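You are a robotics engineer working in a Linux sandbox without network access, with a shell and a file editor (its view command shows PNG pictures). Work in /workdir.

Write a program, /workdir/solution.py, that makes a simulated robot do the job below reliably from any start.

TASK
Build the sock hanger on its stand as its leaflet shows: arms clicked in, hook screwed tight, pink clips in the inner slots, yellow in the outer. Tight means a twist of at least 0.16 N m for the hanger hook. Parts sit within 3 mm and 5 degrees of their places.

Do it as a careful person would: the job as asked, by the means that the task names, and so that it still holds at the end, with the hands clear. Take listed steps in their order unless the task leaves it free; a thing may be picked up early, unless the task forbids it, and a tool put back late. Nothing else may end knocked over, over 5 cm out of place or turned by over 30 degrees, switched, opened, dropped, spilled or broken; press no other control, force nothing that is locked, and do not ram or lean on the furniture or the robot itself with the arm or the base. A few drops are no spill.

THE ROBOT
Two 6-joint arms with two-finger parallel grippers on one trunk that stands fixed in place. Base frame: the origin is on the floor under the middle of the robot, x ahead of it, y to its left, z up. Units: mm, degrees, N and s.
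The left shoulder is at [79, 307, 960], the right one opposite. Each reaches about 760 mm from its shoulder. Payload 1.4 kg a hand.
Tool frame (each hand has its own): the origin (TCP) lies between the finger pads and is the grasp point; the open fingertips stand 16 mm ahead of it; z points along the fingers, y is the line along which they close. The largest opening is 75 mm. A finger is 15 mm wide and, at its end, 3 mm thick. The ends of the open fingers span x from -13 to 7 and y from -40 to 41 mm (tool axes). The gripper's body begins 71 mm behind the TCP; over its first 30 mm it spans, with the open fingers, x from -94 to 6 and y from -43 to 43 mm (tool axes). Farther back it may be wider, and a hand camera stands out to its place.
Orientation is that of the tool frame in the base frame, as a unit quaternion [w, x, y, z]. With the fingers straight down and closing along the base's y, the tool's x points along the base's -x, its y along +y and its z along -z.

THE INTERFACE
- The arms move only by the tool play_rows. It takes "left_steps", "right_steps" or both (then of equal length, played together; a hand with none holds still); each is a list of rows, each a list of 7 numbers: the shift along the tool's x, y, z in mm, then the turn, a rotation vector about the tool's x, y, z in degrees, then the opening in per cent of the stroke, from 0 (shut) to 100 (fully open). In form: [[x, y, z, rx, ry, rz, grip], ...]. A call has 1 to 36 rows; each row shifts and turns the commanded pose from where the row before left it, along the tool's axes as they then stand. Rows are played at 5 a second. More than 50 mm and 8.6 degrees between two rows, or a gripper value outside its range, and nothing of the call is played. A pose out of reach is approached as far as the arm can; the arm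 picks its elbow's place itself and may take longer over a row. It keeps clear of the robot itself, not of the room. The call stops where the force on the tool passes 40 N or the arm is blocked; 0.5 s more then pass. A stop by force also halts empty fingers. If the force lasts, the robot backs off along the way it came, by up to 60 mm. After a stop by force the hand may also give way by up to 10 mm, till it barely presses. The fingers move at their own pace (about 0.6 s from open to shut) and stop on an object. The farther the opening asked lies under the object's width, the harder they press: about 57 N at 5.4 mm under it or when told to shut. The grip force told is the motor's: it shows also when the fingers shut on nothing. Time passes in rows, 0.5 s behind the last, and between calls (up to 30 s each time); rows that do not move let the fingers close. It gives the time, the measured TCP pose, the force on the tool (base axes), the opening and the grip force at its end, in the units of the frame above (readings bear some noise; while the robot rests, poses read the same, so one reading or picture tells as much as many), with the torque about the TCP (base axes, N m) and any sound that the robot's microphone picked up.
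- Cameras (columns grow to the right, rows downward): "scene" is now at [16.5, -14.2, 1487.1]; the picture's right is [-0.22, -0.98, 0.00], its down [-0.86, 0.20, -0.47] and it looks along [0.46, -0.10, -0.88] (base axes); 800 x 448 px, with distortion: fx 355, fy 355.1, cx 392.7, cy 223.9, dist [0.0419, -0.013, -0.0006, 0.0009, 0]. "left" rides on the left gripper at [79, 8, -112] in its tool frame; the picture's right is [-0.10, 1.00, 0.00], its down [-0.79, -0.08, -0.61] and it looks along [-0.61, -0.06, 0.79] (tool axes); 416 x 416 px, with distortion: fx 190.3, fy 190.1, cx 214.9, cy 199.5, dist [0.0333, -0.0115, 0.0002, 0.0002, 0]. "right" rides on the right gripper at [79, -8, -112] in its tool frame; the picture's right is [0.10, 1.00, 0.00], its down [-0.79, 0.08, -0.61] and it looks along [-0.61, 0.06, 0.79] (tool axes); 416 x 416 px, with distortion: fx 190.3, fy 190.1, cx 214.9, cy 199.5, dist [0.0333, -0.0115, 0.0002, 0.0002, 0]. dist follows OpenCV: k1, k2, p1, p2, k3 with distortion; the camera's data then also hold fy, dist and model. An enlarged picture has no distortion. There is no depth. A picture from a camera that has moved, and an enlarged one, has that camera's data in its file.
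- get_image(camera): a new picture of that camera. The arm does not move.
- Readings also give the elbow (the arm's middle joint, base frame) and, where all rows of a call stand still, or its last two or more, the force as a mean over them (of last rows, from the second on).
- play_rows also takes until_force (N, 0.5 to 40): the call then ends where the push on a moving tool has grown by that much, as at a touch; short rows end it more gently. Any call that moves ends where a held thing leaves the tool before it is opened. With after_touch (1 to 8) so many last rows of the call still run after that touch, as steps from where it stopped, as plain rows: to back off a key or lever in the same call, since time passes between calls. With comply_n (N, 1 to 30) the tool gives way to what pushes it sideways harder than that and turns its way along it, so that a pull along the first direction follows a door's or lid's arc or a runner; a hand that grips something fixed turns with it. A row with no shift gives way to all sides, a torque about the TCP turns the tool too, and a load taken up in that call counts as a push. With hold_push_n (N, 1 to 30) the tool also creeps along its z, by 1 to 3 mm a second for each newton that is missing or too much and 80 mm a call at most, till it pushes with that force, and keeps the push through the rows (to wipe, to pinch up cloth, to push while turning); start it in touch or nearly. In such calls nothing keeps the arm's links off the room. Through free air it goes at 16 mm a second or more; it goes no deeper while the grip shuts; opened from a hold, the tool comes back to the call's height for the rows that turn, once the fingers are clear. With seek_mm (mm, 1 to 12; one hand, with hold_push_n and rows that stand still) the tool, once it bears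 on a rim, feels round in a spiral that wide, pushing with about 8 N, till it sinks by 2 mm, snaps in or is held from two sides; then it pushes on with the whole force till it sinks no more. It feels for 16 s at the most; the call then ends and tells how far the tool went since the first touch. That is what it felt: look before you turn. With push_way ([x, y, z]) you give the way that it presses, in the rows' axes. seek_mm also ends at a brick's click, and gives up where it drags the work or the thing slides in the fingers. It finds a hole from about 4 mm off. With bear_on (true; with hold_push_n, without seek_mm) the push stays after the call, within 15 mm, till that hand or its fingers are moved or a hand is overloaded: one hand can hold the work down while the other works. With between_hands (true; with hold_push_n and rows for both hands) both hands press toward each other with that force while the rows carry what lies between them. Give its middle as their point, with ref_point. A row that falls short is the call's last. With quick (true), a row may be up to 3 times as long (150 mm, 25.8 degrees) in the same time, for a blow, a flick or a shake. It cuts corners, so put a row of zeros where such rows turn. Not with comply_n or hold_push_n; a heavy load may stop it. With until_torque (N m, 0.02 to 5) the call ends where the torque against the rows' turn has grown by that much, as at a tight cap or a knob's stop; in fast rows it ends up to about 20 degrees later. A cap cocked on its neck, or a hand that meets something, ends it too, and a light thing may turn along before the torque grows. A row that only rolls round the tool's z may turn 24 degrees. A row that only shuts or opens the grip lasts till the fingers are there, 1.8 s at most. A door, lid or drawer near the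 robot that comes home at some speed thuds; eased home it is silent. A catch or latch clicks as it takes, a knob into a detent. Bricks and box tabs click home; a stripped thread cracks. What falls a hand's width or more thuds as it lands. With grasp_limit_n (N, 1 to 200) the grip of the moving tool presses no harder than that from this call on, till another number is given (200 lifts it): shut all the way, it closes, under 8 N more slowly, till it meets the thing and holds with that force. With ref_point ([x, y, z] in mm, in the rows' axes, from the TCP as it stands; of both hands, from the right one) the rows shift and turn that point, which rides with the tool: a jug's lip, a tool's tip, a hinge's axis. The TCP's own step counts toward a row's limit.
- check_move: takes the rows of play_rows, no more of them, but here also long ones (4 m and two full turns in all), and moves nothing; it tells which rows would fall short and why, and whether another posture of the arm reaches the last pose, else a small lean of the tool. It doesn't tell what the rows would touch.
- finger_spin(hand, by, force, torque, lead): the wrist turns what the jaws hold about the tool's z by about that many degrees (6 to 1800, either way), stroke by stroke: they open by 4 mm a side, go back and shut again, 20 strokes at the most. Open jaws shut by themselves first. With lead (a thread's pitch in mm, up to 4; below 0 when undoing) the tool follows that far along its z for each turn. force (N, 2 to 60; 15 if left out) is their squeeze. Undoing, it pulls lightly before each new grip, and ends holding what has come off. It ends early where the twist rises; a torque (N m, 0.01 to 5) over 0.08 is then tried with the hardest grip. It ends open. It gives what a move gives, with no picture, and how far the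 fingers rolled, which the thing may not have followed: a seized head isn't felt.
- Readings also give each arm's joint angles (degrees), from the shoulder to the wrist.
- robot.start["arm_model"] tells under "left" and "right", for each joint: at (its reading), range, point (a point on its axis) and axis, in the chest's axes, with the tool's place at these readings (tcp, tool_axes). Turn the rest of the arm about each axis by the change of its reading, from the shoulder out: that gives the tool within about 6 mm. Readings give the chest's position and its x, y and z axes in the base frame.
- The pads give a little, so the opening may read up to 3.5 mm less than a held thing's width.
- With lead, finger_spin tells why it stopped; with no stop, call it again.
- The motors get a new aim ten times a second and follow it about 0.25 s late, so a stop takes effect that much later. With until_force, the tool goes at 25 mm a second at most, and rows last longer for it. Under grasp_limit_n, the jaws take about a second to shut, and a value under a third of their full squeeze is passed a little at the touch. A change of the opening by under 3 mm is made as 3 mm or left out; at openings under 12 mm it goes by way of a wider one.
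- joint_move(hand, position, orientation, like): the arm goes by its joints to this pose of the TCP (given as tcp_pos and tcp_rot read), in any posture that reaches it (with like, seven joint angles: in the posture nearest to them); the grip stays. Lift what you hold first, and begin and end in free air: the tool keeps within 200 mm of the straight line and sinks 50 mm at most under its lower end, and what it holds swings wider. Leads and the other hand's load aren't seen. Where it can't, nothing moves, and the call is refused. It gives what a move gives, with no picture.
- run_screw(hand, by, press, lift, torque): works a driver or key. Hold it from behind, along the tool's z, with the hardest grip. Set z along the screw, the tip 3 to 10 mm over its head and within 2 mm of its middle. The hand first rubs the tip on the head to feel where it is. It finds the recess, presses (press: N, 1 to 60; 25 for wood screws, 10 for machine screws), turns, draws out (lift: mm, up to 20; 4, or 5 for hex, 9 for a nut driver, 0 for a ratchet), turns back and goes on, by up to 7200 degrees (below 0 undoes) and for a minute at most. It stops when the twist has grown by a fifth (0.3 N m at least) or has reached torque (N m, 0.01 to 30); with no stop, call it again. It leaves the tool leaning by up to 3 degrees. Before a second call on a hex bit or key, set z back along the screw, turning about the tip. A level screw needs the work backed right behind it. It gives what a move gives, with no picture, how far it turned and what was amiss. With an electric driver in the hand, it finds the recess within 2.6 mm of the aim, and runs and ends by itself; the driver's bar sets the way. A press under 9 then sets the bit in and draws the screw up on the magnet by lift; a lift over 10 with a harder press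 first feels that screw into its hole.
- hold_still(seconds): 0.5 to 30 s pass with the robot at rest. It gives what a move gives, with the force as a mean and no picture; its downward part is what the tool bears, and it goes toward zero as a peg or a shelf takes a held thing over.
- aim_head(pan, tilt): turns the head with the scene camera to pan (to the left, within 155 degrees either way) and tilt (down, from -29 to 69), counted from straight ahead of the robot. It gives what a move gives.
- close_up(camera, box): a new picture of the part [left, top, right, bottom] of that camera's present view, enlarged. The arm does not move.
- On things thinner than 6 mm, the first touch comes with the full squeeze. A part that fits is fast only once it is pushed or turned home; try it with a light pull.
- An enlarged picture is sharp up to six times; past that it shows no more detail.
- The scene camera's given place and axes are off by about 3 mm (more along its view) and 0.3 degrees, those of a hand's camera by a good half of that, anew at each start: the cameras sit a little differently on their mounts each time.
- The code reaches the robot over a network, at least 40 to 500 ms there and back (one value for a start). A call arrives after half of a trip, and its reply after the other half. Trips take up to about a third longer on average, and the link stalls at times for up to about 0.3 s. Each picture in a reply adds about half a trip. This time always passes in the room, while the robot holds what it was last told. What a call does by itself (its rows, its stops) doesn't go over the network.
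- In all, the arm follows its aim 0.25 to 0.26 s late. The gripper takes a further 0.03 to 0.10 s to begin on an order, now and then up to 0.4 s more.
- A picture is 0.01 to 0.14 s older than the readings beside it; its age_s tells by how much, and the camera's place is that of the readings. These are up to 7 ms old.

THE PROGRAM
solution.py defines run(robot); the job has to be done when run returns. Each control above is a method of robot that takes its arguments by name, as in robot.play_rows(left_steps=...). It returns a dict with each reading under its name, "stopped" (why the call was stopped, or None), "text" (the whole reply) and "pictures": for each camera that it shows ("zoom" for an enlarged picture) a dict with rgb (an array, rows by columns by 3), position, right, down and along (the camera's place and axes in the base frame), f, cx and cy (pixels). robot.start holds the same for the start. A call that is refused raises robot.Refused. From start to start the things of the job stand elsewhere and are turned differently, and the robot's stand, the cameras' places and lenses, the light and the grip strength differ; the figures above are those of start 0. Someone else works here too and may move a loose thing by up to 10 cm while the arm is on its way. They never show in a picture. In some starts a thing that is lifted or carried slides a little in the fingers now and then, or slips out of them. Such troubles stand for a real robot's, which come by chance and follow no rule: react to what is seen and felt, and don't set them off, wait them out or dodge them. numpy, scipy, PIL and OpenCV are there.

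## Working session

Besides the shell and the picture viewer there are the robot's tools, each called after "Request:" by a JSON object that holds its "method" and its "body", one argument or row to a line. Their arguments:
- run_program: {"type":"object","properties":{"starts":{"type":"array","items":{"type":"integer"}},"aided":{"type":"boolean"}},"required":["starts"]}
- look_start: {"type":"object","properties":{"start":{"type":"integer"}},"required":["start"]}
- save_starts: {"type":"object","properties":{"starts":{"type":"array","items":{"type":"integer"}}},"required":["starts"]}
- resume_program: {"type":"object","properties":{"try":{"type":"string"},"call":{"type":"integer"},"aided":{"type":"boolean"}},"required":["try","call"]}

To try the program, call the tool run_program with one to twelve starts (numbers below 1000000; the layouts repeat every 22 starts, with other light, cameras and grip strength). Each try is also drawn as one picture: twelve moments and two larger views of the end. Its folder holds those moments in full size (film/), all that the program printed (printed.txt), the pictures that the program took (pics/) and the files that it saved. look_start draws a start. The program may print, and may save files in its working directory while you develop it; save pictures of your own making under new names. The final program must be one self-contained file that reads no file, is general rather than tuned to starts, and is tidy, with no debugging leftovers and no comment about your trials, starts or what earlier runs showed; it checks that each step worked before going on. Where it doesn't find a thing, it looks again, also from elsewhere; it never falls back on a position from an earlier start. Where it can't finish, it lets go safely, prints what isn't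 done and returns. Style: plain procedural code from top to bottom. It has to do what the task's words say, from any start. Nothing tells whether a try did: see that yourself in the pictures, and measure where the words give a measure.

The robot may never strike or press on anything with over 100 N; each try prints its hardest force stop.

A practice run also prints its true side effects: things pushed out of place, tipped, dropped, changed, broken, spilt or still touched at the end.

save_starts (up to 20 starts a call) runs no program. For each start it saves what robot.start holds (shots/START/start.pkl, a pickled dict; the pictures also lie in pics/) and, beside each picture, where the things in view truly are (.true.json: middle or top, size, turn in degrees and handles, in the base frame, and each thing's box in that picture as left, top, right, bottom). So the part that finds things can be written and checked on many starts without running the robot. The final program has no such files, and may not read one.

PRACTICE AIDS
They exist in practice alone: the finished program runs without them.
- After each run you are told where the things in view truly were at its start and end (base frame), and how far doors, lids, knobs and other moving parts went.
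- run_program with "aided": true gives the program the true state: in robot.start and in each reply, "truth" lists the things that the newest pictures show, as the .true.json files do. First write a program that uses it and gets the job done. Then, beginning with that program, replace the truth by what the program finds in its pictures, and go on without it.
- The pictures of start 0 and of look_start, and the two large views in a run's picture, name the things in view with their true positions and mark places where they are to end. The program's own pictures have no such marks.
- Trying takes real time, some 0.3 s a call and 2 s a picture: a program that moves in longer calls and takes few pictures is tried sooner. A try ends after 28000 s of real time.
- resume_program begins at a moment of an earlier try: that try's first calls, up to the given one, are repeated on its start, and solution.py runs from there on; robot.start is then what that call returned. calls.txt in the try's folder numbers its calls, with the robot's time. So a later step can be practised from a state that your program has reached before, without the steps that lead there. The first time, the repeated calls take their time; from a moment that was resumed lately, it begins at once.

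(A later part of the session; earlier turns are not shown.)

```bash
cd /workdir; wc -l src/*; cat tools/final.sh tools/build.sh; cat src/10_geom* src/20_shape* src/25_kit*
```

```text
   202 src/10_geom.py
   180 src/20_shape.py
    70 src/25_kit.py
   119 src/30_fit.py
   174 src/40_move.py
   114 src/50_start.py
   149 src/55_world.py
   305 src/60_survey.py
   285 src/70_plan.py
   215 src/75_carry.py
   497 src/80_build.py
  2310 total
#!/bin/bash
cd /workdir; cat src/*.py | grep -v '#dbg$' > solution.py; python3 -m py_compile solution.py && wc -l solution.py; python3 -m pyflakes solution.py 2>/dev/null
#!/bin/bash
# build.sh [experiment.py]
cd /workdir; cat src/*.py "$@" > solution.py; python3 -m py_compile solution.py && wc -l solution.py
import functools
import heapq
import itertools

import cv2
import numpy as np
from scipy.optimize import least_squares
from scipy.spatial import ConvexHull
from scipy.spatial.transform import Rotation

HANDS = ("left", "right")
SIDE = {"left": 1, "right": -1}
UP = np.array([0.0, 0.0, 1.0])
EYE = np.eye(4)


# ---------------------------------------------------------------- frames

def rot(vector):
    return cv2.Rodrigues(np.radians(np.asarray(vector, float)))[0]


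def rotvec(frame):
    return np.degrees(Rotation.from_matrix(frame[:3, :3]).as_rotvec())


def pose(place=(0, 0, 0), turn=(0, 0, 0)):
    """A 4 x 4 frame from a place and a rotation vector (degrees) or matrix."""
    frame = np.eye(4)
    frame[:3, 3] = place
    frame[:3, :3] = turn if np.ndim(turn) == 2 else rot(turn)
    return frame


def spin(angle, place=(0, 0, 0)):
    return pose(place, (0, 0, angle))


def inv(frame):
    return pose(-frame[:3, :3].T @ frame[:3, 3], frame[:3, :3].T)


def apply(frame, points):
    return np.asarray(points, float) @ frame[:3, :3].T + frame[:3, 3]


def nudged(frame, step):
    return frame @ pose(step[:3], step[3:6])


def between(first, second):
    """The step (shift and turn, in the first frame's axes) from one frame to the other."""
    step = inv(first) @ second
    return np.r_[step[:3, 3], rotvec(step)]


def raised(frame, height):
    return pose((0, 0, height)) @ frame


def backed(tool, distance):
    """A tool's pose drawn up by a distance, in the plane between its fingers."""
    return pose(unit(UP - tool[:3, 1] * tool[2, 1]) * distance) @ tool


def swung(frame, axis, angle):
    """A frame turned clockwise about the upright through a point."""
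    return spin(-angle, axis) @ pose(-axis) @ frame


def size(vector):
    return float(np.linalg.norm(vector))


def unit(vector):
    return np.asarray(vector, float) / size(vector)


def bearing(vector):
    return float(np.degrees(np.arctan2(vector[1], vector[0])))


def turn_onto(way, goal):
    """The least turn that takes one direction onto another."""
    axis = np.cross(way, goal)
    return unit(axis if size(axis) > 1e-6 else (1, 0, 0)) * np.degrees(np.arctan2(size(axis), np.dot(way, goal)))


def lean(frame):
    return float(np.degrees(np.arccos(np.clip(frame[2, 2], -1, 1))))


def wrap(angle, period=360):
    return (angle + period / 2) % period - period / 2


def tool_pose(place, heading, tilt):
    """Fingers down, leaning by tilt toward the heading; the camera trails behind them."""
    return pose(place, rot((0, 0, heading)) @ rot((0, -tilt, 0)) @ np.diag([-1.0, 1, -1]))


# ---------------------------------------------------------------- the robot's arms

JOINT_LOW = np.array([-148, -88, 28, -88, 2, -118.0])
JOINT_HIGH = np.array([173, 118, 175, 88, 178, 118.0])
FLANGE = pose((-44, 0, -166.3), np.diag([-1.0, 1, -1]))


def shoulder(hand):
    return np.array([60, 300 * SIDE[hand], 960.0])


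def links(hand, q):
    """The frames of the six joints and of the tool."""
    s = SIDE[hand]
    frames = [spin(-s * q[0], shoulder(hand))]
    for place, turn in (((20, 0, 0), (0, q[1], 0)), ((0, 0, 264), (0, q[2] - 90, 0)),
                        ((245, 0, 60), (0, q[3] - 90, 0)), ((0, 0, -74), (s * (q[4] - 90), 0, 0)),
                        ((0, 0, 0), (0, 0, s * q[5]))):
        frames.append(frames[-1] @ pose(place, turn))
    return frames + [frames[-1] @ FLANGE]


def joints_for(hand, tool, longest=None):
    """The joint angles for one pose or many. Out of reach, the elbow's angle falls below its limit;
    with longest, the wrist is drawn in to that distance from the shoulder instead."""
    s = SIDE[hand]
    wrist = tool @ inv(FLANGE)
    x, y, z = np.moveaxis(wrist[..., :3, 3] - shoulder(hand), -1, 0)
    swing = np.arctan2(y, x)
    ahead = wrist[..., 0, :3] * np.cos(swing)[..., None] + wrist[..., 1, :3] * np.sin(swing)[..., None]
    aside = wrist[..., 1, :3] * np.cos(swing)[..., None] - wrist[..., 0, :3] * np.sin(swing)[..., None]
    pitch = np.arctan2(ahead[..., 2], wrist[..., 2, 2])
    out, up = np.hypot(x, y) - 20 + 74 * np.sin(pitch), z + 74 * np.cos(pitch)
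    upper, fore = 264, np.hypot(245, 60)
    span = np.clip(np.hypot(out, up), 30, longest or upper + fore - 1e-6)
    short = 0 if longest else np.maximum(0, np.hypot(out, up) - span) / 50
    q2 = np.arctan2(out, up) - np.arccos((upper ** 2 + span ** 2 - fore ** 2) / (2 * upper * span))
    q3 = np.arccos((span ** 2 - upper ** 2 - fore ** 2) / (2 * upper * fore)) + np.arctan2(60, 245)
    return np.degrees(np.stack([-s * swing, q2, q3 - short, pitch - q2 - q3 + np.pi,
                                np.pi / 2 - s * np.arcsin(np.clip(aside[..., 2], -1, 1)),
                                s * np.arctan2(aside[..., 0], aside[..., 1])], -1))


def sag(hand, q):
    """How far the arm's own weight bends its joints."""
    frames = links(hand, q)
    masses = [(1.2, apply(frames[1], (0, 0, 140))), (1.0, apply(frames[2], (130, 0, 50))),
              (0.4, apply(frames[3], (0, 0, -50))), (0.8, apply(frames[5], (0, 0, -60)))]
    bends = np.zeros(6)
    for j, axis, softness in ((1, 1, 0.04), (2, 1, 0.06), (3, 1, 0.53), (4, 0, 1.5 * SIDE[hand])):
        arm = sum(mass * (place - frames[j][:3, 3]) for mass, place in masses[j - 1:]) * 0.00981
        bends[j] = softness * (arm[0] * frames[j][1, axis] - arm[1] * frames[j][0, axis])
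    return bends


def read_pose(reply, hand):
    w, x, y, z = reply[hand + "_tcp_rot"]
    return pose(reply[hand + "_tcp_pos"], Rotation.from_quat([x, y, z, w]).as_matrix())


# ---------------------------------------------------------------- cameras

def camera_pose(picture):
    u, _, v = np.linalg.svd(np.array([picture["right"], picture["down"], picture["along"]], float).T)
    return pose(picture["position"], u @ v)


def pixels(picture, points):
    """Where points, given in the camera's frame, show in the picture."""
    points = np.atleast_2d(points)
    x, y = points[:, 0] / points[:, 2], points[:, 1] / points[:, 2]
    if "dist" in picture:
        k1, k2, p1, p2, k3 = picture["dist"]
        r = np.minimum(x * x + y * y, 2.5)
        g = 1 + k1 * r + k2 * r * r + k3 * r ** 3
        x, y = x * g + 2 * p1 * x * y + p2 * (r + 2 * x * x), y * g + p1 * (r + 2 * y * y) + 2 * p2 * x * y
    return np.c_[picture["f"] * x + picture["cx"], picture.get("fy", picture["f"]) * y + picture["cy"]]


def rays(picture, spots):
    """Directions, in the camera's frame, through spots of the picture."""
    lens = np.array([[picture["f"], 0, picture["cx"]], [0, picture.get("fy", picture["f"]), picture["cy"]], [0, 0, 1.0]])
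    flat = cv2.undistortPoints(np.array(spots, float).reshape(-1, 1, 2), lens, np.array(picture.get("dist", [0] * 5), float))
    return np.c_[flat[:, 0], np.ones(len(flat))]


def on_level(picture, spots, height):
    """The places at a height that show at spots of a picture; "eye" is its camera's frame."""
    eye = picture["eye"]
    ways = rays(picture, spots) @ eye[:3, :3].T
    return eye[:3, 3] + ways * ((height - eye[2, 3]) / np.minimum(ways[:, 2:], -0.01))


def spots_of(picture, places):
    """The pixels of a picture, or of its border, at which places of the base frame show."""
    points = apply(inv(picture["eye"]), places).clip((-np.inf, -np.inf, 1), None)
    return np.round(pixels(picture, points)).clip(0, np.array(picture["rgb"].shape[1::-1]) - 1).astype(int)


def shades_at(picture, spots):
    return picture["rgb"][spots[:, 1], spots[:, 0]] + 1.0

# ---------------------------------------------------------------- shapes
# A shape is (edges, solids). A row of edges holds a point, the edge's direction, the normals
# of its two faces and whether these belong to one curved face. A solid is a set of half spaces.

def solid(points):
    return np.unique(ConvexHull(np.asarray(points, float)).equations.round(5), axis=0)


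def column(outline, bottom, top):
    return [(x, y, z) for x, y in outline for z in (bottom, top)]


def circle(radius, count=48):
    angle = np.arange(count) * 2 * np.pi / count
    return np.c_[radius * np.cos(angle), radius * np.sin(angle)]


def oblong(x0, x1, y0, y1):
    return [(x0, y0), (x1, y0), (x1, y1), (x0, y1)]


def edge(start, end, first, second, curved=False):
    start, end = np.array(start, float), np.array(end, float)
    count = max(1, round(size(end - start) / 1.2))
    return [[*(start + (end - start) * (i + 0.5) / count), *unit(end - start), *first, *second, curved]
            for i in range(count)]


def prism(outline, bottom, top, lid=True, foot=True, sides=True):
    corners = np.array(outline, float)
    runs = np.roll(corners, -1, 0) - corners
    normals = [unit((run[1], -run[0], 0)) for run in runs]
    rows = []
    for i, (a, b) in enumerate(zip(corners, corners + runs)):
        if lid:
            rows += edge((*a, top), (*b, top), UP, normals[i])
        if foot:
            rows += edge((*a, bottom), (*b, bottom), -UP, normals[i])
        if sides:
            rows += edge((*a, bottom), (*a, top), normals[i - 1], normals[i], normals[i - 1] @ normals[i] > 0.85)
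    return np.array(rows)


def slab(outline, bottom, top, **which):
    return prism(outline, bottom, top, **which), [solid(column(outline, bottom, top))]


def drum(radius, bottom, top, count=48, **which):
    return prism(circle(radius, count), bottom, top, **which), [solid(column(circle(radius, 16), bottom, top))]


def placed(shape, frame):
    edges = shape[0].copy()
    edges[:, :3] = apply(frame, edges[:, :3])
    for k in (3, 6, 9):
        edges[:, k:k + 3] = edges[:, k:k + 3] @ frame[:3, :3].T
    back = inv(frame)
    return edges, [s @ back for s in shape[1]]


def joined(*shapes):
    return np.vstack([s[0] for s in shapes]), [part for s in shapes for part in s[1]]


def hub_shape():
    """Origin: the middle of the hub's top face; the pockets lie at multiples of 60 degrees."""
    mouth = prism(oblong(14.8, 33.3, -6.35, 6.35), -1, 0, foot=False, sides=False)
    mouth[:, 9:12] = UP
    return joined(drum(38, -17.7, 0, 96), drum(12, 0, 9.7, foot=False), drum(3, 9.7, 20.5, 24, foot=False, lid=False),
                  *[placed((mouth, []), spin(60 * k)) for k in range(6)])


def stand_shape():
    return joined(drum(42, -89.3, -81.4, 96), drum(32.5, -26.6, -17.7, 64, lid=False),
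                  drum(12, -81.4, -26.6, lid=False, foot=False))


def arm_shape():
    """Origin: on the hub's axis, level with the bar's underside; x runs outward."""
    def slot(x):
        return [(x - 11, -6), (x - 11, -12), (x - 5.5, -12), (x - 2.55, -7), (x - 2.55, 2.55), (x + 2.55, 2.55),
                (x + 2.55, -7), (x + 5.5, -12), (x + 11, -12)]
    outline = ([(15, -6)] + slot(76) + [(87, -6)] + slot(125)
               + [(136, 9), (114, 9), (114, 6), (87, 6), (87, 9), (65, 9), (65, 6), (15, 6)])
    peg, point = oblong(15, 33, -6, 6), oblong(16.5, 31.5, -4.5, 4.5)
    edges = np.vstack([prism(outline, 0, 9), prism(peg, -8.7, 0, lid=False, foot=False),
                       prism(point, -10.3, 0, lid=False, sides=False)])
    solids = [solid(column(oblong(15, 73.4, -6, 6), 0, 9)), solid(column(oblong(78.6, 122.4, -6, 6), 0, 9)),
              solid(column(peg, -8.7, 0) + column(point, -10.3, 0))]
    for x in (76, 125):
        solids.append(solid(column(oblong(x - 11, x + 11, 2.55, 9), 0, 9)))
        solids += [solid(column([(x + s * 11, -12), (x + s * 5.5, -12), (x + s * 2.55, -7), (x + s * 2.55, 9),
                                 (x + s * 11, 9)], 0, 9)) for s in (1, -1)]
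    return edges, solids


def bevel(radius, bottom, top):
    """The upper rim of a chamfer."""
    rim = prism(circle(radius, 32), bottom, top, foot=False, sides=False)
    rim[:, 9:12] = (rim[:, 9:12] + UP) / np.sqrt(2)
    return rim, [solid(column(circle(radius, 16), bottom, top))]


def hook_shape():
    """Origin: the middle of the collar's underside; the open side of the loop faces x."""
    bore = prism(circle(5.5, 32), 0, 1, lid=False, sides=False)
    bore[:, 9:12] = -UP
    parts = [drum(18.95, 0, 12.5), bevel(15.45, 12.5, 15.9), (bore, [])]
    for a, b in zip(WIRE, WIRE[1:]):
        way = unit(b - a)
        parts.append(placed(drum(4, 0, size(b - a), 16, lid=False, foot=False),
                            pose(a, np.c_[np.cross((0, 1, 0), way), (0, 1, 0), way])))
    return joined(*parts)


def clip_shape():
    """Origin: the middle of the head's underside; x runs along the crossbar."""
    outline = [(1.7, -47.4), (0.3, -53), (0.3, -74), (3.85, -74), (6.2, -62.5), (5.75, -49.4), (8.85, -23.4), (6.1, -23.4)]
    edges = prism(outline, -4.85, 4.85)
    solids = [solid(column(part, -4.85, 4.85)) for part in ([outline[0]] + outline[5:], outline[:6])]
    leg = placed((edges[(edges[:, 0] > 1.69) | (edges[:, 1] < -73.9)], solids), pose(turn=(90, 0, 0)))
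    return joined(drum(6.5, 0, 10.7, 32), bevel(5, 10.7, 12.25), drum(1.8, -19.6, 0, 16, lid=False, foot=False),
                  slab(oblong(-8.6, 8.6, -2.5, 2.5), -23.9, -19.6), leg, placed(leg, spin(180)))


def block_shape():
    """Origin: the middle of the underside; the holes stand in two rows along y."""
    mouth = prism(oblong(-8.65, 8.65, -5.8, 5.8), 29, 30, foot=False, sides=False)
    mouth[:, 9:12] = UP
    return joined(slab(oblong(-40, 40, -130, 130), 0, 30), *[placed((mouth, []), pose((*hole[:2, 3], 0))) for hole in HOLES])


def depth_in(points, solids):
    """How far each point is outside of the solids; inside it is below zero."""
    return np.min([(points @ planes[:, :3].T + planes[:, 3]).max(1) for planes in solids], axis=0)


def cloud(shape, gap):
    """Points spread through a shape's bulk."""
    corners = shape[0][:, :3]
    grid = np.stack(np.meshgrid(*[np.linspace(a + 0.2, b - 0.2, int((b - a) / gap) + 2)
                                  for a, b in zip(corners.min(0), corners.max(0))]), -1).reshape(-1, 3)
    return grid[depth_in(grid, shape[1]) < 0]


def hand_parts(opening):
    """The corners of the two fingers, the gripper's body, its motor and its camera, in the tool's frame."""
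    outline = [(5.5, 16, 2.8), (-6, 16, 2.8), (6, -11, 8), (-30, -11, 8), (8, -62, 26), (-90, -62, 26), (-75, -45, 18)]
    fingers = [[(x, s * (opening / 2 + y), z) for x, z, thick in outline for y in (0, thick)] for s in (1, -1)]
    return fingers + [column(oblong(-94, 8, -45, 45), -100, -62), column(circle(36, 12) - (44, 0), -200, -100),
                      apply(pose((79, 0, -112), (0, -37.7, 0)), column(oblong(-15, 15, -23, 23), -28, 2)),
                      column(oblong(-8, 79, -12, 12), -140, -130)]


def skin(corners, gap):
    """Points spread over the faces of a convex body."""
    corners, points = np.array(corners, float), []
    for a, b, c in corners[ConvexHull(corners).simplices]:
        n = int(2 * max(size(b - a), size(c - a), size(c - b)) / gap) + 1
        points += [a + (b - a) * i / n + (c - a) * j / n for i in range(n + 1) for j in range(n + 1 - i)]
    points = np.array(points)
    return np.vstack([corners, points[np.unique(np.round(points / gap), axis=0, return_index=True)[1]]])


def fingertip_shape(opening):
    """The fingertips' outline as the hand's own camera sees it."""
    line = np.array([(-17.2, 0.06, 3.2), (-5.9, 0.12, 16), (5.1, 0.12, 15.65), (5.1, 2.8, 15.45), (5.1, 7.5, -10.8)])
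    lines = [(line + (0, opening / 2, 0)) * (1, s, 1) for s in (1, -1)]
    return np.array([row for line in lines for a, b in zip(line, line[1:]) for row in edge(a, b, UP, -UP)]), []


WIRE = np.array([(0, 0, 16), (0, 0, 26), (-1.9, 0, 31)]
                + [(18 * np.cos(a), 0, 54 + 18 * np.sin(a)) for a in np.radians(np.linspace(223, -3, 11))])
HOLES = [pose((x, y, 80.5)) for x in (-22, 22) for y in range(-110, 111, 44)]
LEAFLET_FACE = pose(turn=(60, 0, 0))
LEAFLET = placed(slab(oblong(-210, 210, 0, 297), -1, 0, foot=False, sides=False), LEAFLET_FACE)
LEAFLET_POINTS = apply(LEAFLET_FACE, np.stack(np.meshgrid(np.arange(-216, 217, 4), np.arange(0, 305, 4), [0]), -1).reshape(-1, 3))
HUB, STAND, ARM, HOOK, CLIP, BLOCK = hub_shape(), stand_shape(), arm_shape(), hook_shape(), clip_shape(), block_shape()



# ---------------------------------------------------------------- the parts of the kit
# rests: a part's frames over a spot of the table, one for each way in which it can lie there.
# grips: the tool's frames in the part's frame, by heading and tilt; fine tells which leave the part untouched.
# stretches: spots where an odd grip or a fingertip can move a part that lies awkwardly; it is thin across its axis "long".

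TABLE, HUB_TOP = 720.0, 809.5
TILTS = np.arange(-160, 161, 5)
ODD_THICK, ODD_WIDE, ODD_CLEAR = (3, 17), 30, 44


def resting(shape, middle, up, height=0):
    frame = pose(turn=turn_onto(up, UP)) @ pose(-np.array(middle))
    return raised(frame, height - apply(frame, shape[0][:, :3])[:, 2].min())


def part(shape, middle, ups, gap=1.6):
    return dict(shape=shape, bulk=cloud(shape, gap), points=cloud(shape, 2.2 * gap), middle=np.array(middle, float),
                rests=[resting(shape, middle, up[:3], *up[3:]) for up in ups])


def tumbled(kit, axis, rolls):
    """A part's frames where it has fallen on other things, with its long axis sloping or lifted off the table."""
    slopes = [(slope, 0) for slope in range(-60, 61, 12)] + list(itertools.product(range(-24, 25, 12), (15, 30, 45, 100)))
    return [resting(kit["shape"], kit["middle"], np.roll(rot((roll, 0, 0)) @ rot((0, slope, 0)) @ UP, axis), height)
            for roll in rolls for slope, height in slopes]


def pinch(spot, heading, tilt):
    """The tool's pose with the fingertips' middle on a spot, but no part of them over 5.5 mm below it."""
    tool = tool_pose(spot, heading, tilt) @ pose((0, 0, -12))
    return raised(tool, max(0, spot[2] - 5.5 - apply(tool, [(5.5, 0, 16), (-6, 0, 16)])[:, 2].min()))


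def untouched(points, tools, width, margin=0):
    """For each of the tool's poses, whether the hand, opened so wide, is clear of some points."""
    solids = [solid(corners) for corners in hand_parts(width)]
    return np.array([min(depth_in(p, solids[:2]).min(), depth_in(p, solids[2:]).min() - 4) > margin
                     for p in (apply(inv(tool), points) for tool in tools)], bool)


def grips(shape, spot, headings, thick, wide):
    """Grips on a spot where the part is so thick; the fingers come so wide apart."""
    frames = np.array([[pinch(spot, heading, tilt) for tilt in TILTS] for heading in headings])
    return dict(grips=frames, fine=np.array([untouched(shape[0][::4, :3], row, thick + 0.8) for row in frames]),
                spot=np.array(spot, float), thick=(thick - 4, thick + 1.5), wide=wide)


def squared(kind, grip):
    """An odd grip as it is once the part has turned its flat sides to the pads."""
    across = grip[:3, 1] * (1 - KIT[kind]["long"])
    pad = apply(grip, (0, 0, 12))
    return pose(pad, turn_onto(grip[:3, 1], across if kind == "hook" else across * (abs(across) == abs(across).max()))) @ pose(-pad) @ grip


KIT = dict(arm=dict(part(ARM, (75, 0, 0), [(0, 0, 1, 7.2), (-0.098, 0, 1), (-1, 0, 0), (1, 0, 0), (0, 0, -1), (0, 1, 0), (0, -1, 0)]),
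                    **grips(ARM, (27, 0, 8.3), (0, 180), 12, 28),
                    stretches=[(x, 0, 4.5) for x in (21, 40, 56, 84, 100, 118, 131)], long=EYE[0, :3]),
           hook=dict(part(HOOK, (0, 0, 10), [(0, 0, 1), (0.29, -0.94, -0.19), (0.29, 0.94, -0.19)]),
                     **grips(HOOK, (0, 0, 8.2), range(0, 360, 10), 38, 64), stretches=[(0, 0, 6), (0, 0, 71.5)], long=EYE[0, :3]),
           pink=dict(part(CLIP, (0, 0, -30), [(0, 1, -0.02), (1, 0, -0.07)]),
                     **grips(CLIP, (0, 0, 8.2), range(0, 360, 5), 13, 28), stretches=[(0, 0, z) for z in (5, -38, -52, -66)], long=UP),
           block=part(BLOCK, (0, 0, 0), [(0, 0, 1)], 3.5))
KIT["yellow"] = KIT["pink"]
KIT["arm"]["fine"] &= (TILTS >= -40) & (TILTS <= np.array([[55], [50]]))
FALLEN = dict(arm=tumbled(KIT["arm"], 0, range(0, 360, 45)), hook=tumbled(KIT["hook"], 2, range(0, 360, 30)),
              pink=tumbled(KIT["pink"], 2, range(0, 180, 45)), yellow=tumbled(KIT["pink"], 2, range(0, 180, 45)))
COUNTS = dict(arm=6, hook=1, pink=6, yellow=6)
HUB_POINTS = cloud(joined(HUB, STAND), 1.8)
```

```bash
cd /workdir; cat src/30_fit* src/40_move*
```

```text
# ---------------------------------------------------------------- fitting shapes to pictures
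# "view" is a shape's frame in the camera's frame; "cover" lists solids, in the camera's frame, that may hide it.

def hidden(points, eye, solids, margin):
    hit = np.zeros(len(points), bool)
    ways = eye - points
    for planes in solids:
        depth, rate = points @ planes[:, :3].T + planes[:, 3] - margin, ways @ planes[:, :3].T
        cross = -depth / np.where(rate == 0, 1e-9, rate)
        hit |= np.where(rate < 0, cross, 0).max(1).clip(0) < np.where(rate >= 0, cross, 1).min(1).clip(None, 1)
    return hit


def in_sight(picture, shape, view, cover=(), border=4):
    """The edge points that should show: their rows, spots and normals in the picture."""
    edges = shape[0]
    eye = inv(view)[:3, 3]
    ways = eye - edges[:, :3]
    ways /= np.linalg.norm(ways, axis=1)[:, None]
    a, b = (ways * edges[:, 6:9]).sum(1), (ways * edges[:, 9:12]).sum(1)
    points = apply(view, edges[:, :3])
    rows = np.flatnonzero(((a * b < 0) | ((edges[:, 12] == 0) & (np.minimum(a, b) > 0.15))) & (points[:, 2] > 20))
    spots = pixels(picture, points[rows])
    rows = rows[((spots > border) & (spots < np.array(picture["rgb"].shape[1::-1]) - border)).all(1)]
    rows = rows[~hidden(edges[rows, :3], eye, shape[1], -0.15)]
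    rows = rows[~hidden(points[rows], np.zeros(3), cover, 1.0)]
    spots = pixels(picture, points[rows])
    along = pixels(picture, apply(view, edges[rows, :3] + 0.3 * edges[rows, 3:6])) - spots
    length = np.linalg.norm(along, axis=1)
    plain = length * points[rows, 2] > 0.06 * picture["f"]
    return rows[plain], spots[plain], (along[plain] / length[plain, None])[:, ::-1] * (-1, 1)


def toned(picture):
    """The picture smoothed, with its dark parts lifted."""
    if "toned" not in picture:
        picture["toned"] = 14 * np.sqrt(cv2.GaussianBlur(picture["rgb"].astype(np.float32), (0, 0), 0.8) + 20)
    return picture["toned"]


def nearest_edges(picture, spots, normals, span):
    """How far along its normal each spot is from an edge of the picture, and that edge's weight."""
    steps = np.arange(-span - 1, span + 1.01, 0.5)
    profile = 0
    for side in (-1.5, 0, 1.5):
        grid = ((spots + side * normals[:, ::-1] * (1, -1))[:, None] + steps[None, :, None] * normals[:, None]).astype(np.float32)
        profile = profile + cv2.remap(toned(picture), grid[..., 0], grid[..., 1], cv2.INTER_LINEAR, borderMode=cv2.BORDER_REPLICATE) / 3
    slope, steps = np.linalg.norm(profile[:, 2:] - profile[:, :-2], axis=2), steps[1:-1]
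    peaks = (slope[:, 1:-1] >= slope[:, :-2]) & (slope[:, 1:-1] > slope[:, 2:])
    merit = peaks * np.minimum(slope[:, 1:-1], 18) * np.exp(-(steps[1:-1] / span) ** 2)
    i, j = np.arange(len(spots)), merit.argmax(1) + 1
    a, b, c = slope[i, j - 1], slope[i, j], slope[i, j + 1]
    offsets = steps[j] + np.clip(0.25 * (a - c) / np.minimum(a - 2 * b + c, -1e-6), -0.5, 0.5)
    return offsets, np.clip((b - 2) / 8, 0, 1) * (merit.max(1) > 0)


def refine(picture, shape, view, cover=(), give=(10, 10, 10, 6, 6, 6), spans=(8, 6, 4, 3, 2, 2)):
    """Pulls a shape onto the picture's edges; give is how far (mm, degrees) it may be from view.

    Returns the new view, the share of its edges found, their count and the fit's information matrix."""
    step, stiffness = np.zeros(6), np.diag(1 / np.array(give, float) ** 2)
    for span in spans:
        now = nudged(view, step)
        rows, spots, normals = in_sight(picture, shape, now, cover)
        if len(rows) < 12:
            return dict(view=view, share=0.0, count=0, info=np.zeros((6, 6)))
        offsets, weights = nearest_edges(picture, spots, normals, span)
        points = shape[0][rows, :3]
        slopes = np.array([((pixels(picture, apply(nudged(view, step + d), points)) - spots) * normals).sum(1) / 0.01
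                           for d in np.eye(6) * 0.01]).T
        change, scale = np.zeros(6), max(0.5, span / 4)
        for k in range(8):
            trust = 0.3 * weights / (1 + ((slopes @ change - offsets) / (scale * (3 if k < 2 else 1))) ** 2)
            info = slopes.T @ (slopes * trust[:, None])
            change = np.linalg.solve(info + stiffness, slopes.T @ (trust * offsets) - stiffness @ step)
        step = step + change
    share = float(np.mean((abs(slopes @ change - offsets) < 1.2) & (weights > 0.15)))
    return dict(view=nudged(view, step), share=share, count=len(rows), info=info)


def edge_maps(picture, shrink):
    """For eight directions, how plainly the shrunk picture has an edge across each."""
    key = ("maps", shrink)
    if key not in picture:
        small = cv2.resize(toned(picture), None, fx=1 / shrink, fy=1 / shrink, interpolation=cv2.INTER_AREA)
        dx, dy = cv2.Sobel(small, cv2.CV_32F, 1, 0) / 4, cv2.Sobel(small, cv2.CV_32F, 0, 1) / 4
        slope = np.array([np.linalg.norm(dx * np.cos(a) + dy * np.sin(a), axis=2) for a in np.arange(8) * np.pi / 8], np.float32)
        plain = np.clip((slope - 2 * np.roll(slope, 4, 0) - 2) / 25, 0, 1)
        picture[key] = np.array([cv2.GaussianBlur(m, (0, 0), 1.0) for m in plain - 0.5 * plain.mean(0)])
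    return picture[key]


def slide(picture, shape, view, cover, reach, shrink):
    """The best of all sideways shifts of a view, up to reach pixels: its merit and the shifted view."""
    rows, spots, normals = in_sight(picture, shape, view, cover, -reach / 2)
    if len(rows) < 12:
        return -1.0, view
    pick = np.linspace(0, len(rows) - 1, min(len(rows), 240)).astype(int)
    n = int(reach / shrink) + 1
    maps = np.pad(edge_maps(picture, shrink), ((0, 0), (2 * n + 2,) * 2, (2 * n + 2,) * 2))
    cells = np.round((spots[pick] + 0.5) / shrink - 0.5).astype(int) + n + 2
    ways = np.round(np.arctan2(normals[pick, 1], normals[pick, 0]) * 8 / np.pi).astype(int) % 8
    merit = sum(maps[k, y:y + 2 * n + 1, x:x + 2 * n + 1] for k, (x, y) in zip(ways, cells)) / len(pick)
    shift = (np.array(np.unravel_index(merit.argmax(), merit.shape)[::-1]) - n) * shrink
    middle = apply(view, shape[0][rows, :3]).mean(0)
    way = rays(picture, pixels(picture, middle) + shift)[0]
    return float(merit.max() * np.sqrt(len(rows))), pose(unit(way) * size(middle) - middle) @ view


def search(picture, shape, views, reach, cover=(), give=(10, 10, 10, 6, 6, 6), grain=1.2):
    """The best fit among several guessed views, each of which may be off sideways by reach (mm)."""
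    scale = picture["f"] / apply(views[0], shape[0][:, :3].mean(0))[2]
    shrink = int(np.clip(round(grain * scale), 1, 8))
    tries = sorted((slide(picture, shape, v, cover, reach * scale, shrink) for v in views), key=lambda t: -t[0])
    spans = [s for s in (12, 8, 6, 4) if s <= 2 * shrink + 2] + [3, 3, 2, 2]
    fits = [refine(picture, shape, view, cover, give, spans) for _, view in tries[:2 + len(tries) // 8] + [(0, views[0])]]
    return max(fits, key=lambda fit: (fit["share"] - 0.3) * fit["count"])


# ---------------------------------------------------------------- where the hands truly are
# Each arm's errors: six joint offsets, the shoulder's shift (3) and lean (2), the camera's turn (3).

USUAL_ERRORS = np.array([0, 0, 0, 0, 0, 0, 2.1, 0, -2.2, 0, -1.0, 0, 0, 0])
ERROR_SPREAD = np.array([1, 0.6, 0.7, 2.5, 1.5, 2.5, 8, 5, 3, 0.15, 0.3, 0.15, 0.15, 0.15])
DEAD_BAND = np.array([0.05, 0.22, 0.1, 0.2, 0.23, 0.25])

now = {}


class Trouble(Exception):
    """A step that did not work out."""


def footing(hand, errors):
    return pose(shoulder(hand) + errors[6:9], (*errors[9:11], 0)) @ pose(-shoulder(hand))


def shifted(hand, tool, change, bend=0):
    """A tool's pose after a small change of the joints' angles, to which their sag is added so many times."""
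    q = joints_for(hand, tool)
    return links(hand, q + change + bend * sag(hand, q))[-1] @ inv(links(hand, q)[-1]) @ tool


def true_pose(hand, reading, errors=None):
    errors = now["errors"][hand] if errors is None else errors
    return footing(hand, errors) @ shifted(hand, reading, errors[:6], 1)


def reading_for(hand, tool):
    """What the motors will read when the tool is truly at this pose."""
    errors = now["errors"][hand]
    return shifted(hand, inv(footing(hand, errors)) @ tool, -errors[:6], -1)


def reserve(hand, tool):
    """Degrees left to a joint's limit or mm to the trunk, for one pose or many; below zero it is out of reach."""
    errors = now["errors"][hand]
    q = joints_for(hand, inv(footing(hand, errors)) @ tool) - errors[:6]
    ahead = (tool[..., 0, :] @ np.array([(-44, 0, -166, 1), (-44, 0, -100, 1), (79, 0, -112, 1)]).T - (240, 246, 188)).min(-1)
    return np.minimum(np.minimum(q - JOINT_LOW, JOINT_HIGH - q).min(-1), ahead)


def where(hand):
    return true_pose(hand, read_pose(now["reply"], hand))


def mount(hand, errors=None):
    """The hand's camera in its tool's frame."""
    return now["mount"][hand] @ pose(turn=(now["errors"][hand] if errors is None else errors)[11:14])


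def learn_from(hand, fit):
    """Adds a sight of the hub to what is known of an arm's errors."""
    noise = np.linalg.inv(fit["info"] + 1e-6 * np.eye(6)) + np.diag([0.6, 0.6, 0.4, 0.07, 0.07, 0.12]) ** 2
    sights = now["sights"][hand]
    sights.append((read_pose(now["reply"], hand), fit["view"], now["hub"], np.linalg.cholesky(np.linalg.inv(noise)).T))

    def misses(errors):
        return np.concatenate([weigh @ between(view, inv(true_pose(hand, reading, errors) @ mount(hand, errors)) @ hub)
                               for reading, view, hub, weigh in sights])

    errors = now["errors"][hand]
    slopes = np.array([(misses(errors + d) - misses(errors)) / 0.01 for d in np.eye(14) * 0.01]).T
    for _ in range(4):
        miss = misses(errors)
        trust = np.repeat(1 / (1 + (miss.reshape(-1, 6) ** 2).sum(1) / 25), 6) if len(sights) > 3 else np.ones(len(miss))
        errors = errors - np.linalg.solve(slopes.T @ (slopes * trust[:, None]) + np.diag(ERROR_SPREAD ** -2.0),
                                          slopes.T @ (trust * miss) + (errors - USUAL_ERRORS) / ERROR_SPREAD ** 2)
    now["errors"][hand] = errors


# ---------------------------------------------------------------- moving

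def opening(hand):
    return now["reply"][hand + "_opening"]


def force(hand):
    return np.array(now["reply"][hand + "_wrist_force"], float)


def play(hand, steps, **options):
    """Plays steps (tool axes) and tells whether all of them were played."""
    rows = [[*map(float, step), float(np.clip(now["width"][hand] / 0.75, 0, 100))] for step in steps]
    for i in range(0, len(rows), 36):
        now["reply"] = now["robot"].play_rows(**{hand + "_steps": rows[i:i + 36]}, **options)
        if "left the tool" in str(now["reply"]["stopped"]):
            now["holding"] = None
            raise Trouble("a part slipped out of the %s hand" % hand)
        if now["reply"]["stopped"] or "out of reach" in now["reply"]["text"]:
            return False
    return True


def steps_along(start, poses, pace, turn):
    steps = []
    for end in poses:
        whole = between(start, end)
        count = max(1, int(np.ceil(max(size(whole[:3]) / pace, size(whole[3:]) / turn))))
        frames = [nudged(start, whole * i / count) for i in range(count + 1)]
        steps += [between(a, b) for a, b in zip(frames, frames[1:])]
        start = end
    return steps


def move(hand, *poses, pace=40, turn=8, rest=1, **options):
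    """Takes the tool through true poses and tells whether it got there. The command leads each joint by its friction."""
    aims = [read_pose(now["reply"], hand)] + [reading_for(hand, p) for p in poses]
    q = joints_for(hand, np.array(aims))
    lead = np.clip(3 * (q[-1] - q[-2]), -DEAD_BAND, DEAD_BAND)
    start, aims[-1] = shifted(hand, aims[0], now["slack"][hand]), shifted(hand, aims[-1], lead)
    done = play(hand, steps_along(start, aims[1:], pace, turn) + [np.zeros(6)] * rest, **options)
    lag = q[-1] - joints_for(hand, read_pose(now["reply"], hand))
    now["slack"][hand] = (lead + 0.5 * lag * (abs(lag).max() < 2.5)) * done
    return done or not now["reply"]["stopped"] and abs(between(where(hand), poses[-1])).max() < 4


def wind(hand, angle, **options):
    """Swings the tool clockwise about the hub's axis, in steps that do not strain against what it holds."""
    start, axis, count = where(hand), now["hub"][:3, 3], int(abs(angle) / 6) + 1
    aims = [reading_for(hand, swung(start, axis, angle * i / count)) for i in range(count + 1)]
    now["slack"][hand] = np.zeros(6)
    return play(hand, steps_along(aims[0], aims[1:], 40, 8) + [np.zeros(6)], **options)


def settle(hand, target, within=0.6):
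    """In free air: works off what the soft joints leave between the tool and its target, and grows less exacting with each try."""
    for tries in range(7):
        off = max(map(size, between(where(hand), target).reshape(2, 3)))
        if off < within + tries ** 2 / 16 or off > 4.5 and tries > 1:
            break
        if not move(hand, target, pace=20) and now["reply"]["stopped"]:
            raise Trouble("the %s hand met something: %s" % (hand, now["reply"]["stopped"]))


def set_width(hand, width, rest=4, **options):
    now["width"][hand] = width
    play(hand, [np.zeros(6)] * rest, **options)


# ---------------------------------------------------------------- looking

def close_up(camera, points, margin=6):
    """An enlarged picture that holds points given in the camera's frame."""
    lens = now["lens"][camera]
    frame = np.array(lens["rgb"].shape[1::-1], float)
    spots = pixels(lens, points[points[:, 2] > 20]).clip(0, frame)
    box = frame * np.clip(np.max((np.ptp(spots, axis=0) + 2 * margin) / frame), 1 / 6, 1)
    corner = np.clip((spots.min(0) + spots.max(0) - box) / 2, 0, frame - box)
    return now["robot"].close_up(camera=camera, box=[int(round(v)) for v in (*corner, *(corner + box))])["pictures"]["zoom"]


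def eye_of(camera):
    return now["scene"] if camera == "scene" else where(camera) @ mount(camera)


def own_fingers(hand):
    return [solid(corners) @ mount(hand) for corners in hand_parts(opening(hand))[:3]]


def sight(camera, shape, guesses, reach, give, cover=(), focus=None):
    """Fits a shape near its guessed frames, off by up to reach (mm); cover lists solids in the base frame."""
    eye = eye_of(camera)
    views = [inv(eye) @ guess for guess in guesses]
    points = np.vstack([apply(view, shape[0][::5, :3] if focus is None else focus) for view in views])
    if np.median(points[:, 2]) < 40:
        return dict(frame=guesses[0], view=views[0], share=0.0, count=0, info=np.zeros((6, 6)))
    picture = close_up(camera, points, 3 + reach * now["lens"][camera]["f"] / np.median(points[:, 2]))
    cover = [part @ eye for part in cover] + (own_fingers(camera) if camera in HANDS else [])
    fit = search(picture, shape, views, reach, cover, give)
    return dict(fit, frame=eye @ fit["view"], picture=picture, cover=cover)
```

```bash
cd /workdir; cat src/50_start* src/55_world*
```

```text
# ---------------------------------------------------------------- getting ready

HEAD_VIEWS = ((0, 55), (10, 52), (0, 55), (-10, 52), (0, 55), (0, 45))


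def rest_pose(hand):
    return tool_pose((250, 480 * SIDE[hand], 1010), 10 * SIDE[hand], 10)


def overhead(picture, height, cell):
    """The scene picture redrawn as a plan of the level at this height; rows run along x."""
    x, y = np.meshgrid(np.arange(150, 850, cell), np.arange(-520, 520, cell), indexing="ij")
    spots = pixels(picture, apply(inv(picture["eye"]), np.c_[x.ravel(), y.ravel(), np.full(x.size, height)]))
    spots = spots.reshape(*x.shape, 2).astype(np.float32)
    return cv2.remap(picture["rgb"], spots[..., 0], spots[..., 1], cv2.INTER_LINEAR), np.dstack([x, y])


def turn_head():
    """Turns the head to the next of its views of the table, and takes a picture."""
    pan, tilt = HEAD_VIEWS[now["views"] % len(HEAD_VIEWS)]
    now["reply"], now["views"] = now["robot"].aim_head(pan=pan, tilt=tilt), now["views"] + 1
    picture = now["robot"].get_image(camera="scene")["pictures"]["scene"]
    now["scene"] = camera_pose(picture)
    return dict(picture, eye=now["scene"])


def lost(what):
    """The trouble that something is not seen; the next look for it is from elsewhere."""
    turn_head()
    return Trouble("%s is not seen" % what)


def find_hub(picture):
    """The hub's frame, if the scene picture shows it."""
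    plan, places = overhead(picture, HUB_TOP, 2.0)
    x, y = np.meshgrid(np.arange(-22, 23) * 2.0, np.arange(-22, 23) * 2.0, indexing="ij")
    scores = []
    for yaw in range(0, 60, 10):
        angle, radius = np.radians(wrap(np.degrees(np.arctan2(y, x)) - yaw, 60)), np.hypot(x, y)
        face = (radius < 38) & ~((abs(radius * np.cos(angle) - 24) < 9.3) & (abs(radius * np.sin(angle)) < 6.4))
        scores.append(cv2.matchTemplate(plan.min(2).astype(np.float32), cv2.GaussianBlur(face.astype(np.float32), (0, 0), 1),
                                        cv2.TM_CCOEFF_NORMED))
    scores, shape = np.array(scores), joined(HUB, STAND)
    for _ in range(4):
        k, i, j = np.unravel_index(scores.argmax(), scores.shape)
        scores[:, max(0, i - 15):i + 15, max(0, j - 15):j + 15] = -1
        view = inv(now["scene"]) @ spin(10 * k, (*places[i + 22, j + 22], HUB_TOP))
        fit = search(close_up("scene", apply(view, shape[0][:, :3])), shape, [view, view @ spin(5), view @ spin(-5)], 10,
                     give=(10, 10, 0.01, 0.01, 0.01, 6))
        hub = now["scene"] @ fit["view"]
        if fit["share"] > 0.55:
            way = hub[:3, 3] - now["scene"][:3, 3]
            return spin(bearing(hub[:3, 0]), hub[:3, 3] + way * (HUB_TOP - hub[2, 3]) / way[2])


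def find_mount(hand):
    """Finds where the hand's camera sits from its picture of the open fingertips against the wall."""
    given = now["mount"][hand]
    for heading, tilt in ((0, 55), (-25, 62), (-10, 30)):
        move(hand, tool_pose((330, 480 * SIDE[hand], 1030), heading * SIDE[hand], tilt), rest=2)
        shape = fingertip_shape(opening(hand))
        picture = close_up(hand, apply(inv(given), shape[0][:, :3]), 12)
        fit = search(picture, shape, [pose((0, 0, d)) @ inv(given) for d in (-6, -3, 0, 3, 6)], 6,
                     give=(4, 4, 4, 0.05, 0.05, 0.05), grain=0.6)
        if fit["share"] > 0.8:
            now["mount"][hand] = pose(inv(fit["view"])[:3, 3], given[:3, :3])
            return


def sight_hub(hand, reach, shape, cover=()):
    """Fits the hub in the hand's camera, where it may be off by reach (mm)."""
    view = inv(eye_of(hand)) @ now["hub"]
    picture = close_up(hand, apply(view, shape[0][:, :3]), 4 + reach * now["lens"][hand]["f"] / view[2, 3])
    give = np.array([1, 1, 1, 0.4, 0.4, 0.4]) * min(reach, 10)
    return search(picture, shape, [view], reach, own_fingers(hand) + list(cover), give)


def learn_arm(hand):
    """Views the hub from several postures to learn how the arm truly stands."""
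    hub, shape = now["hub"][:3, 3], joined(HUB, STAND)
    outward = bearing(hub - shoulder(hand))
    for around, back, height, swing, tilt in ((0, 130, 130, 0, 20), (0, 70, 90, 25, 30), (25, 150, 90, 45, 0), (50, 100, 110, -10, 10),
                                              (-20, 90, 90, -20, 45), (-25, 160, 80, -45, -5), (-50, 110, 110, 5, 20)):
        way = outward + around
        target = tool_pose(hub + rot((0, 0, way)) @ (-back, 0, height), way + swing, tilt)
        while reserve(hand, target) < 8:
            target = pose(rot((0, 0, outward)) @ (-10, 0, 0)) @ target
        move(hand, target, rest=2)
        for reach in ((45, 4) if len(now["sights"][hand]) < 1 else (15,) if len(now["sights"][hand]) < 3 else (8,)):
            fit = sight_hub(hand, reach, shape)
            if fit["share"] > 0.65:
                learn_from(hand, fit)
    move(hand, rest_pose(hand))
    if len(now["sights"][hand]) < 4:
        raise Trouble("the %s hand's camera does not make out the hub" % hand)


def get_ready():
    """Finds the hub, and by it how the hands and their cameras truly stand."""
    for hand in HANDS:
        find_mount(hand)
        move(hand, rest_pose(hand))
    for _ in HEAD_VIEWS:
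        picture = now["overview"] = turn_head()
        now["hub"] = find_hub(picture)
        if now["hub"] is not None:
            break
    else:
        raise Trouble("the hub is not seen")
    u, v = spots_of(picture, now["hub"][:3, 3])[0]
    now["white"] = np.percentile(picture["rgb"][v - 10:v + 11, u - 10:u + 11], 85, axis=(0, 1))
    for hand in HANDS:
        learn_arm(hand)


# ---------------------------------------------------------------- what stands where
# A thing or a stop is a dict: kind, frame and site ("table", "hole", "pocket", "stud" or "slot").
# On the hanger it also has a name, and local: its frame in the hub's frame.

SLOT_RADIUS, PLAY = dict(pink=76, yellow=125), 5.7
CELL, CORNER, MARGINS = 2.0, np.array([-100.0, -760.0]), (2, 6, 12, 20)


def among(thing, things):
    return any(thing is other for other in things)


def hanger():
    return now["hub"] @ spin(now["twist"])


def on_hanger(kind, k, yaw=0):
    """The k-th place for a kind of part, with the part turned there by yaw."""
    site, place = dict(arm=("pocket", (0, 0, 0)), hook=("stud", (0, 0, 17.3))).get(kind) or ("slot", (SLOT_RADIUS[kind], 0, 9))
    local = spin(60 * k) @ spin(yaw, place)
    return dict(kind=kind, site=site, name=(kind, k), local=local, frame=hanger() @ local)


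def vacant(kind):
    """The numbers of the places for a kind of part in which nothing is known to be."""
    taken = list(now["built"]) + [thing.get("name") for thing in now["things"]]
    return [k for k in range(COUNTS[kind]) if (kind, k) not in taken]


def slot_way(stop):
    """The direction in which a slot is open."""
    return (hanger() @ spin(60 * stop["name"][1]))[:3, :3] @ (0, -1, 0)


def perches(frame, stop):
    """A clip's frame, and as it may hang with its head on the ramps at the slot's mouth."""
    return [pose(frame[:3, 3], rot(np.cross(slot_way(stop), UP) * tilt) @ frame[:3, :3]) for tilt in (0, 8, 16, -8)]


def frame_of(thing):
    return hanger() @ thing["local"] if "local" in thing else thing["frame"]


def points_of(thing):
    return apply(frame_of(thing), KIT[thing["kind"]]["bulk"])


def hung():
    return [thing for thing in now["things"] if "local" in thing] + list(now["built"].values())


def hanger_points():
    return np.vstack([apply(hanger(), HUB_POINTS)] + [points_of(thing) for thing in hung()])


def reliefs(*without, more=(), under=False):
    """Maps of how high things stand, with every thing widened by each of the margins; with under, the hanger is left out."""
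    things = [dict(kind="block", frame=now["block"]), *now["things"], *now["built"].values(), *more]
    points = np.vstack([now["clutter"], apply(hanger(), HUB_POINTS[HUB_POINTS[:, 2] < (-30 if under else 30)])]
                       + [points_of(thing) for thing in things if not among(thing, without) and not (under and "local" in thing)])
    points = points[np.argsort(points[:, 2])]
    relief = np.full((560, 760), TABLE, np.float32)
    relief[cells(points)] = points[:, 2].clip(TABLE)
    relief[:105, 200:560] = 1400
    return np.array([cv2.dilate(relief, disc(int(margin / CELL))) for margin in MARGINS])


def cells(points):
    index = ((points[..., :2] - CORNER) / CELL).astype(int)
    return index[..., 0].clip(0, 559), index[..., 1].clip(0, 759)


@functools.lru_cache(None)
def hand_points(width):
    """Points on the hand's skin, those of the fingertips first, and how many these are."""
    parts = hand_parts(width)
    tips = np.vstack([skin(corners[:8], 4.5) for corners in parts[:2]])
    others = np.vstack([skin(corners, gap) for corners, gap in zip(parts, (11, 11, 14, 28, 11, 14))])
    return np.vstack([tips, others[others[:, 2] < -11]]).astype(np.float32), len(tips)


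def room(hand, tools, width, maps, load=()):
    """For each pose: 0 if the hand or its load touches something, up to 3 if all is well clear."""
    points, tips = hand_points(round(width))
    points = np.vstack([points, np.reshape(load, (-1, 3))]).astype(np.float32)
    points = points @ tools[:, :3, :3].transpose(0, 2, 1).astype(np.float32) + tools[:, None, :3, 3].astype(np.float32)
    q = np.radians(joints_for(hand, tools))
    swing, pitch = -SIDE[hand] * q[:, 0], q[:, 1:4].sum(1) - np.pi
    ahead = np.c_[np.cos(swing) * np.cos(pitch), np.sin(swing) * np.cos(pitch), -np.sin(pitch)]
    wrist = (tools @ inv(FLANGE))[:, :3, 3]
    points = np.concatenate([points, np.stack([wrist + ahead * d - 35 * UP for d in (40, 70, 100)], 1)], 1)
    where_, height = cells(points), points[..., 2]
    gaps = [height - relief[where_] for relief in maps]
    above_table = height[:, tips:].min(1) - TABLE
    return np.sum([(gaps[k][:, :tips].min(1) > -2.5) & (gaps[k + 1][:, tips:].min(1) > MARGINS[k + 1] - 3)
                   & (above_table > 5) for k in range(3)], axis=0)


def effort(hand, tools, width, maps, lift=20, side=None):
    """How awkward each pose is, with the way there from above and from the side; infinite where it cannot be had.

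    Poses count as awkward where the hand's camera has no clear view, and near one that has failed."""
    ways = [tools] if side is None else [tools, pose(side) @ tools]
    spare = np.min([reserve(hand, way) for way in ways + [raised(ways[-1], lift)]], axis=0)
    rows, cost = np.flatnonzero(spare > 3), np.full(len(tools), np.inf)
    if len(rows):
        space = np.min([room(hand, way[rows], width, maps) for way in ways], axis=0)
        line = np.moveaxis(tools[rows, :3] @ np.linspace((79, 0, -112, 1), (16, 0, -13, 1), 14).T, 1, 2)
        blind = (line[..., 2] < maps[1][cells(line)] + 8).any(1)
        cost[rows] = (np.maximum(0, 25 - spare[rows]) / 11) ** 2 + np.array([np.inf, 4, 1, 0])[space] + 2 * blind
    for tool in (tool for other, tool in now["shunned"] if other == hand):
        cost += 6 * (np.linalg.norm(tools[:, :3, 3] - tool[:3, 3], axis=1) < 15) * ((tools[:, :3, :3] * tool[:3, :3]).sum((1, 2)) > 2.9)
    return cost


def easiest(tools, width, maps, extra=0):
    """The hand and the index of the least awkward of some poses."""
    cost = np.array([effort(hand, tools, width, maps) + extra for hand in HANDS])
    if cost.min() == np.inf:
        raise Trouble("no hand has room there")
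    return HANDS[cost.min(1).argmin()], cost.min(0).argmin()


def from_hub(points):
    return np.linalg.norm(points[..., :2] - now["hub"][:2, 3], axis=-1)


def on_ground(points):
    """Which points are over the part of the table that belongs to the kit."""
    x, y, _ = apply(inv(now["table"]), points).T
    return (x > -300) & (x < 200) & (y > -290) & (y < 380)


def built_shape():
    """The hub with the roots of its arms, in the hub's frame."""
    root = ARM[0][ARM[0][:, 0] < 62], ARM[1]
    return joined(HUB, *[placed(root, spin(60 * k)) for kind, k in now["built"] if kind == "arm"])


def around(camera, frame, *without):
    """The solids of what may hide a frame from a camera: hub, block and the parts near the line of sight."""
    start = frame[:3, 3]
    line = start + unit(eye_of(camera)[:3, 3] - start) * np.arange(0, 160, 25)[:, None]
    near = [thing for thing in now["things"] + list(now["built"].values()) if not among(thing, without)
            and np.linalg.norm(points_of(thing)[::9, None] - line, axis=2).min() < 45]
    shapes = [placed(KIT[thing["kind"]]["shape"], frame_of(thing)) for thing in near]
    return joined(placed(BLOCK, now["block"]), placed(HUB, hanger()), *shapes)[1]
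```

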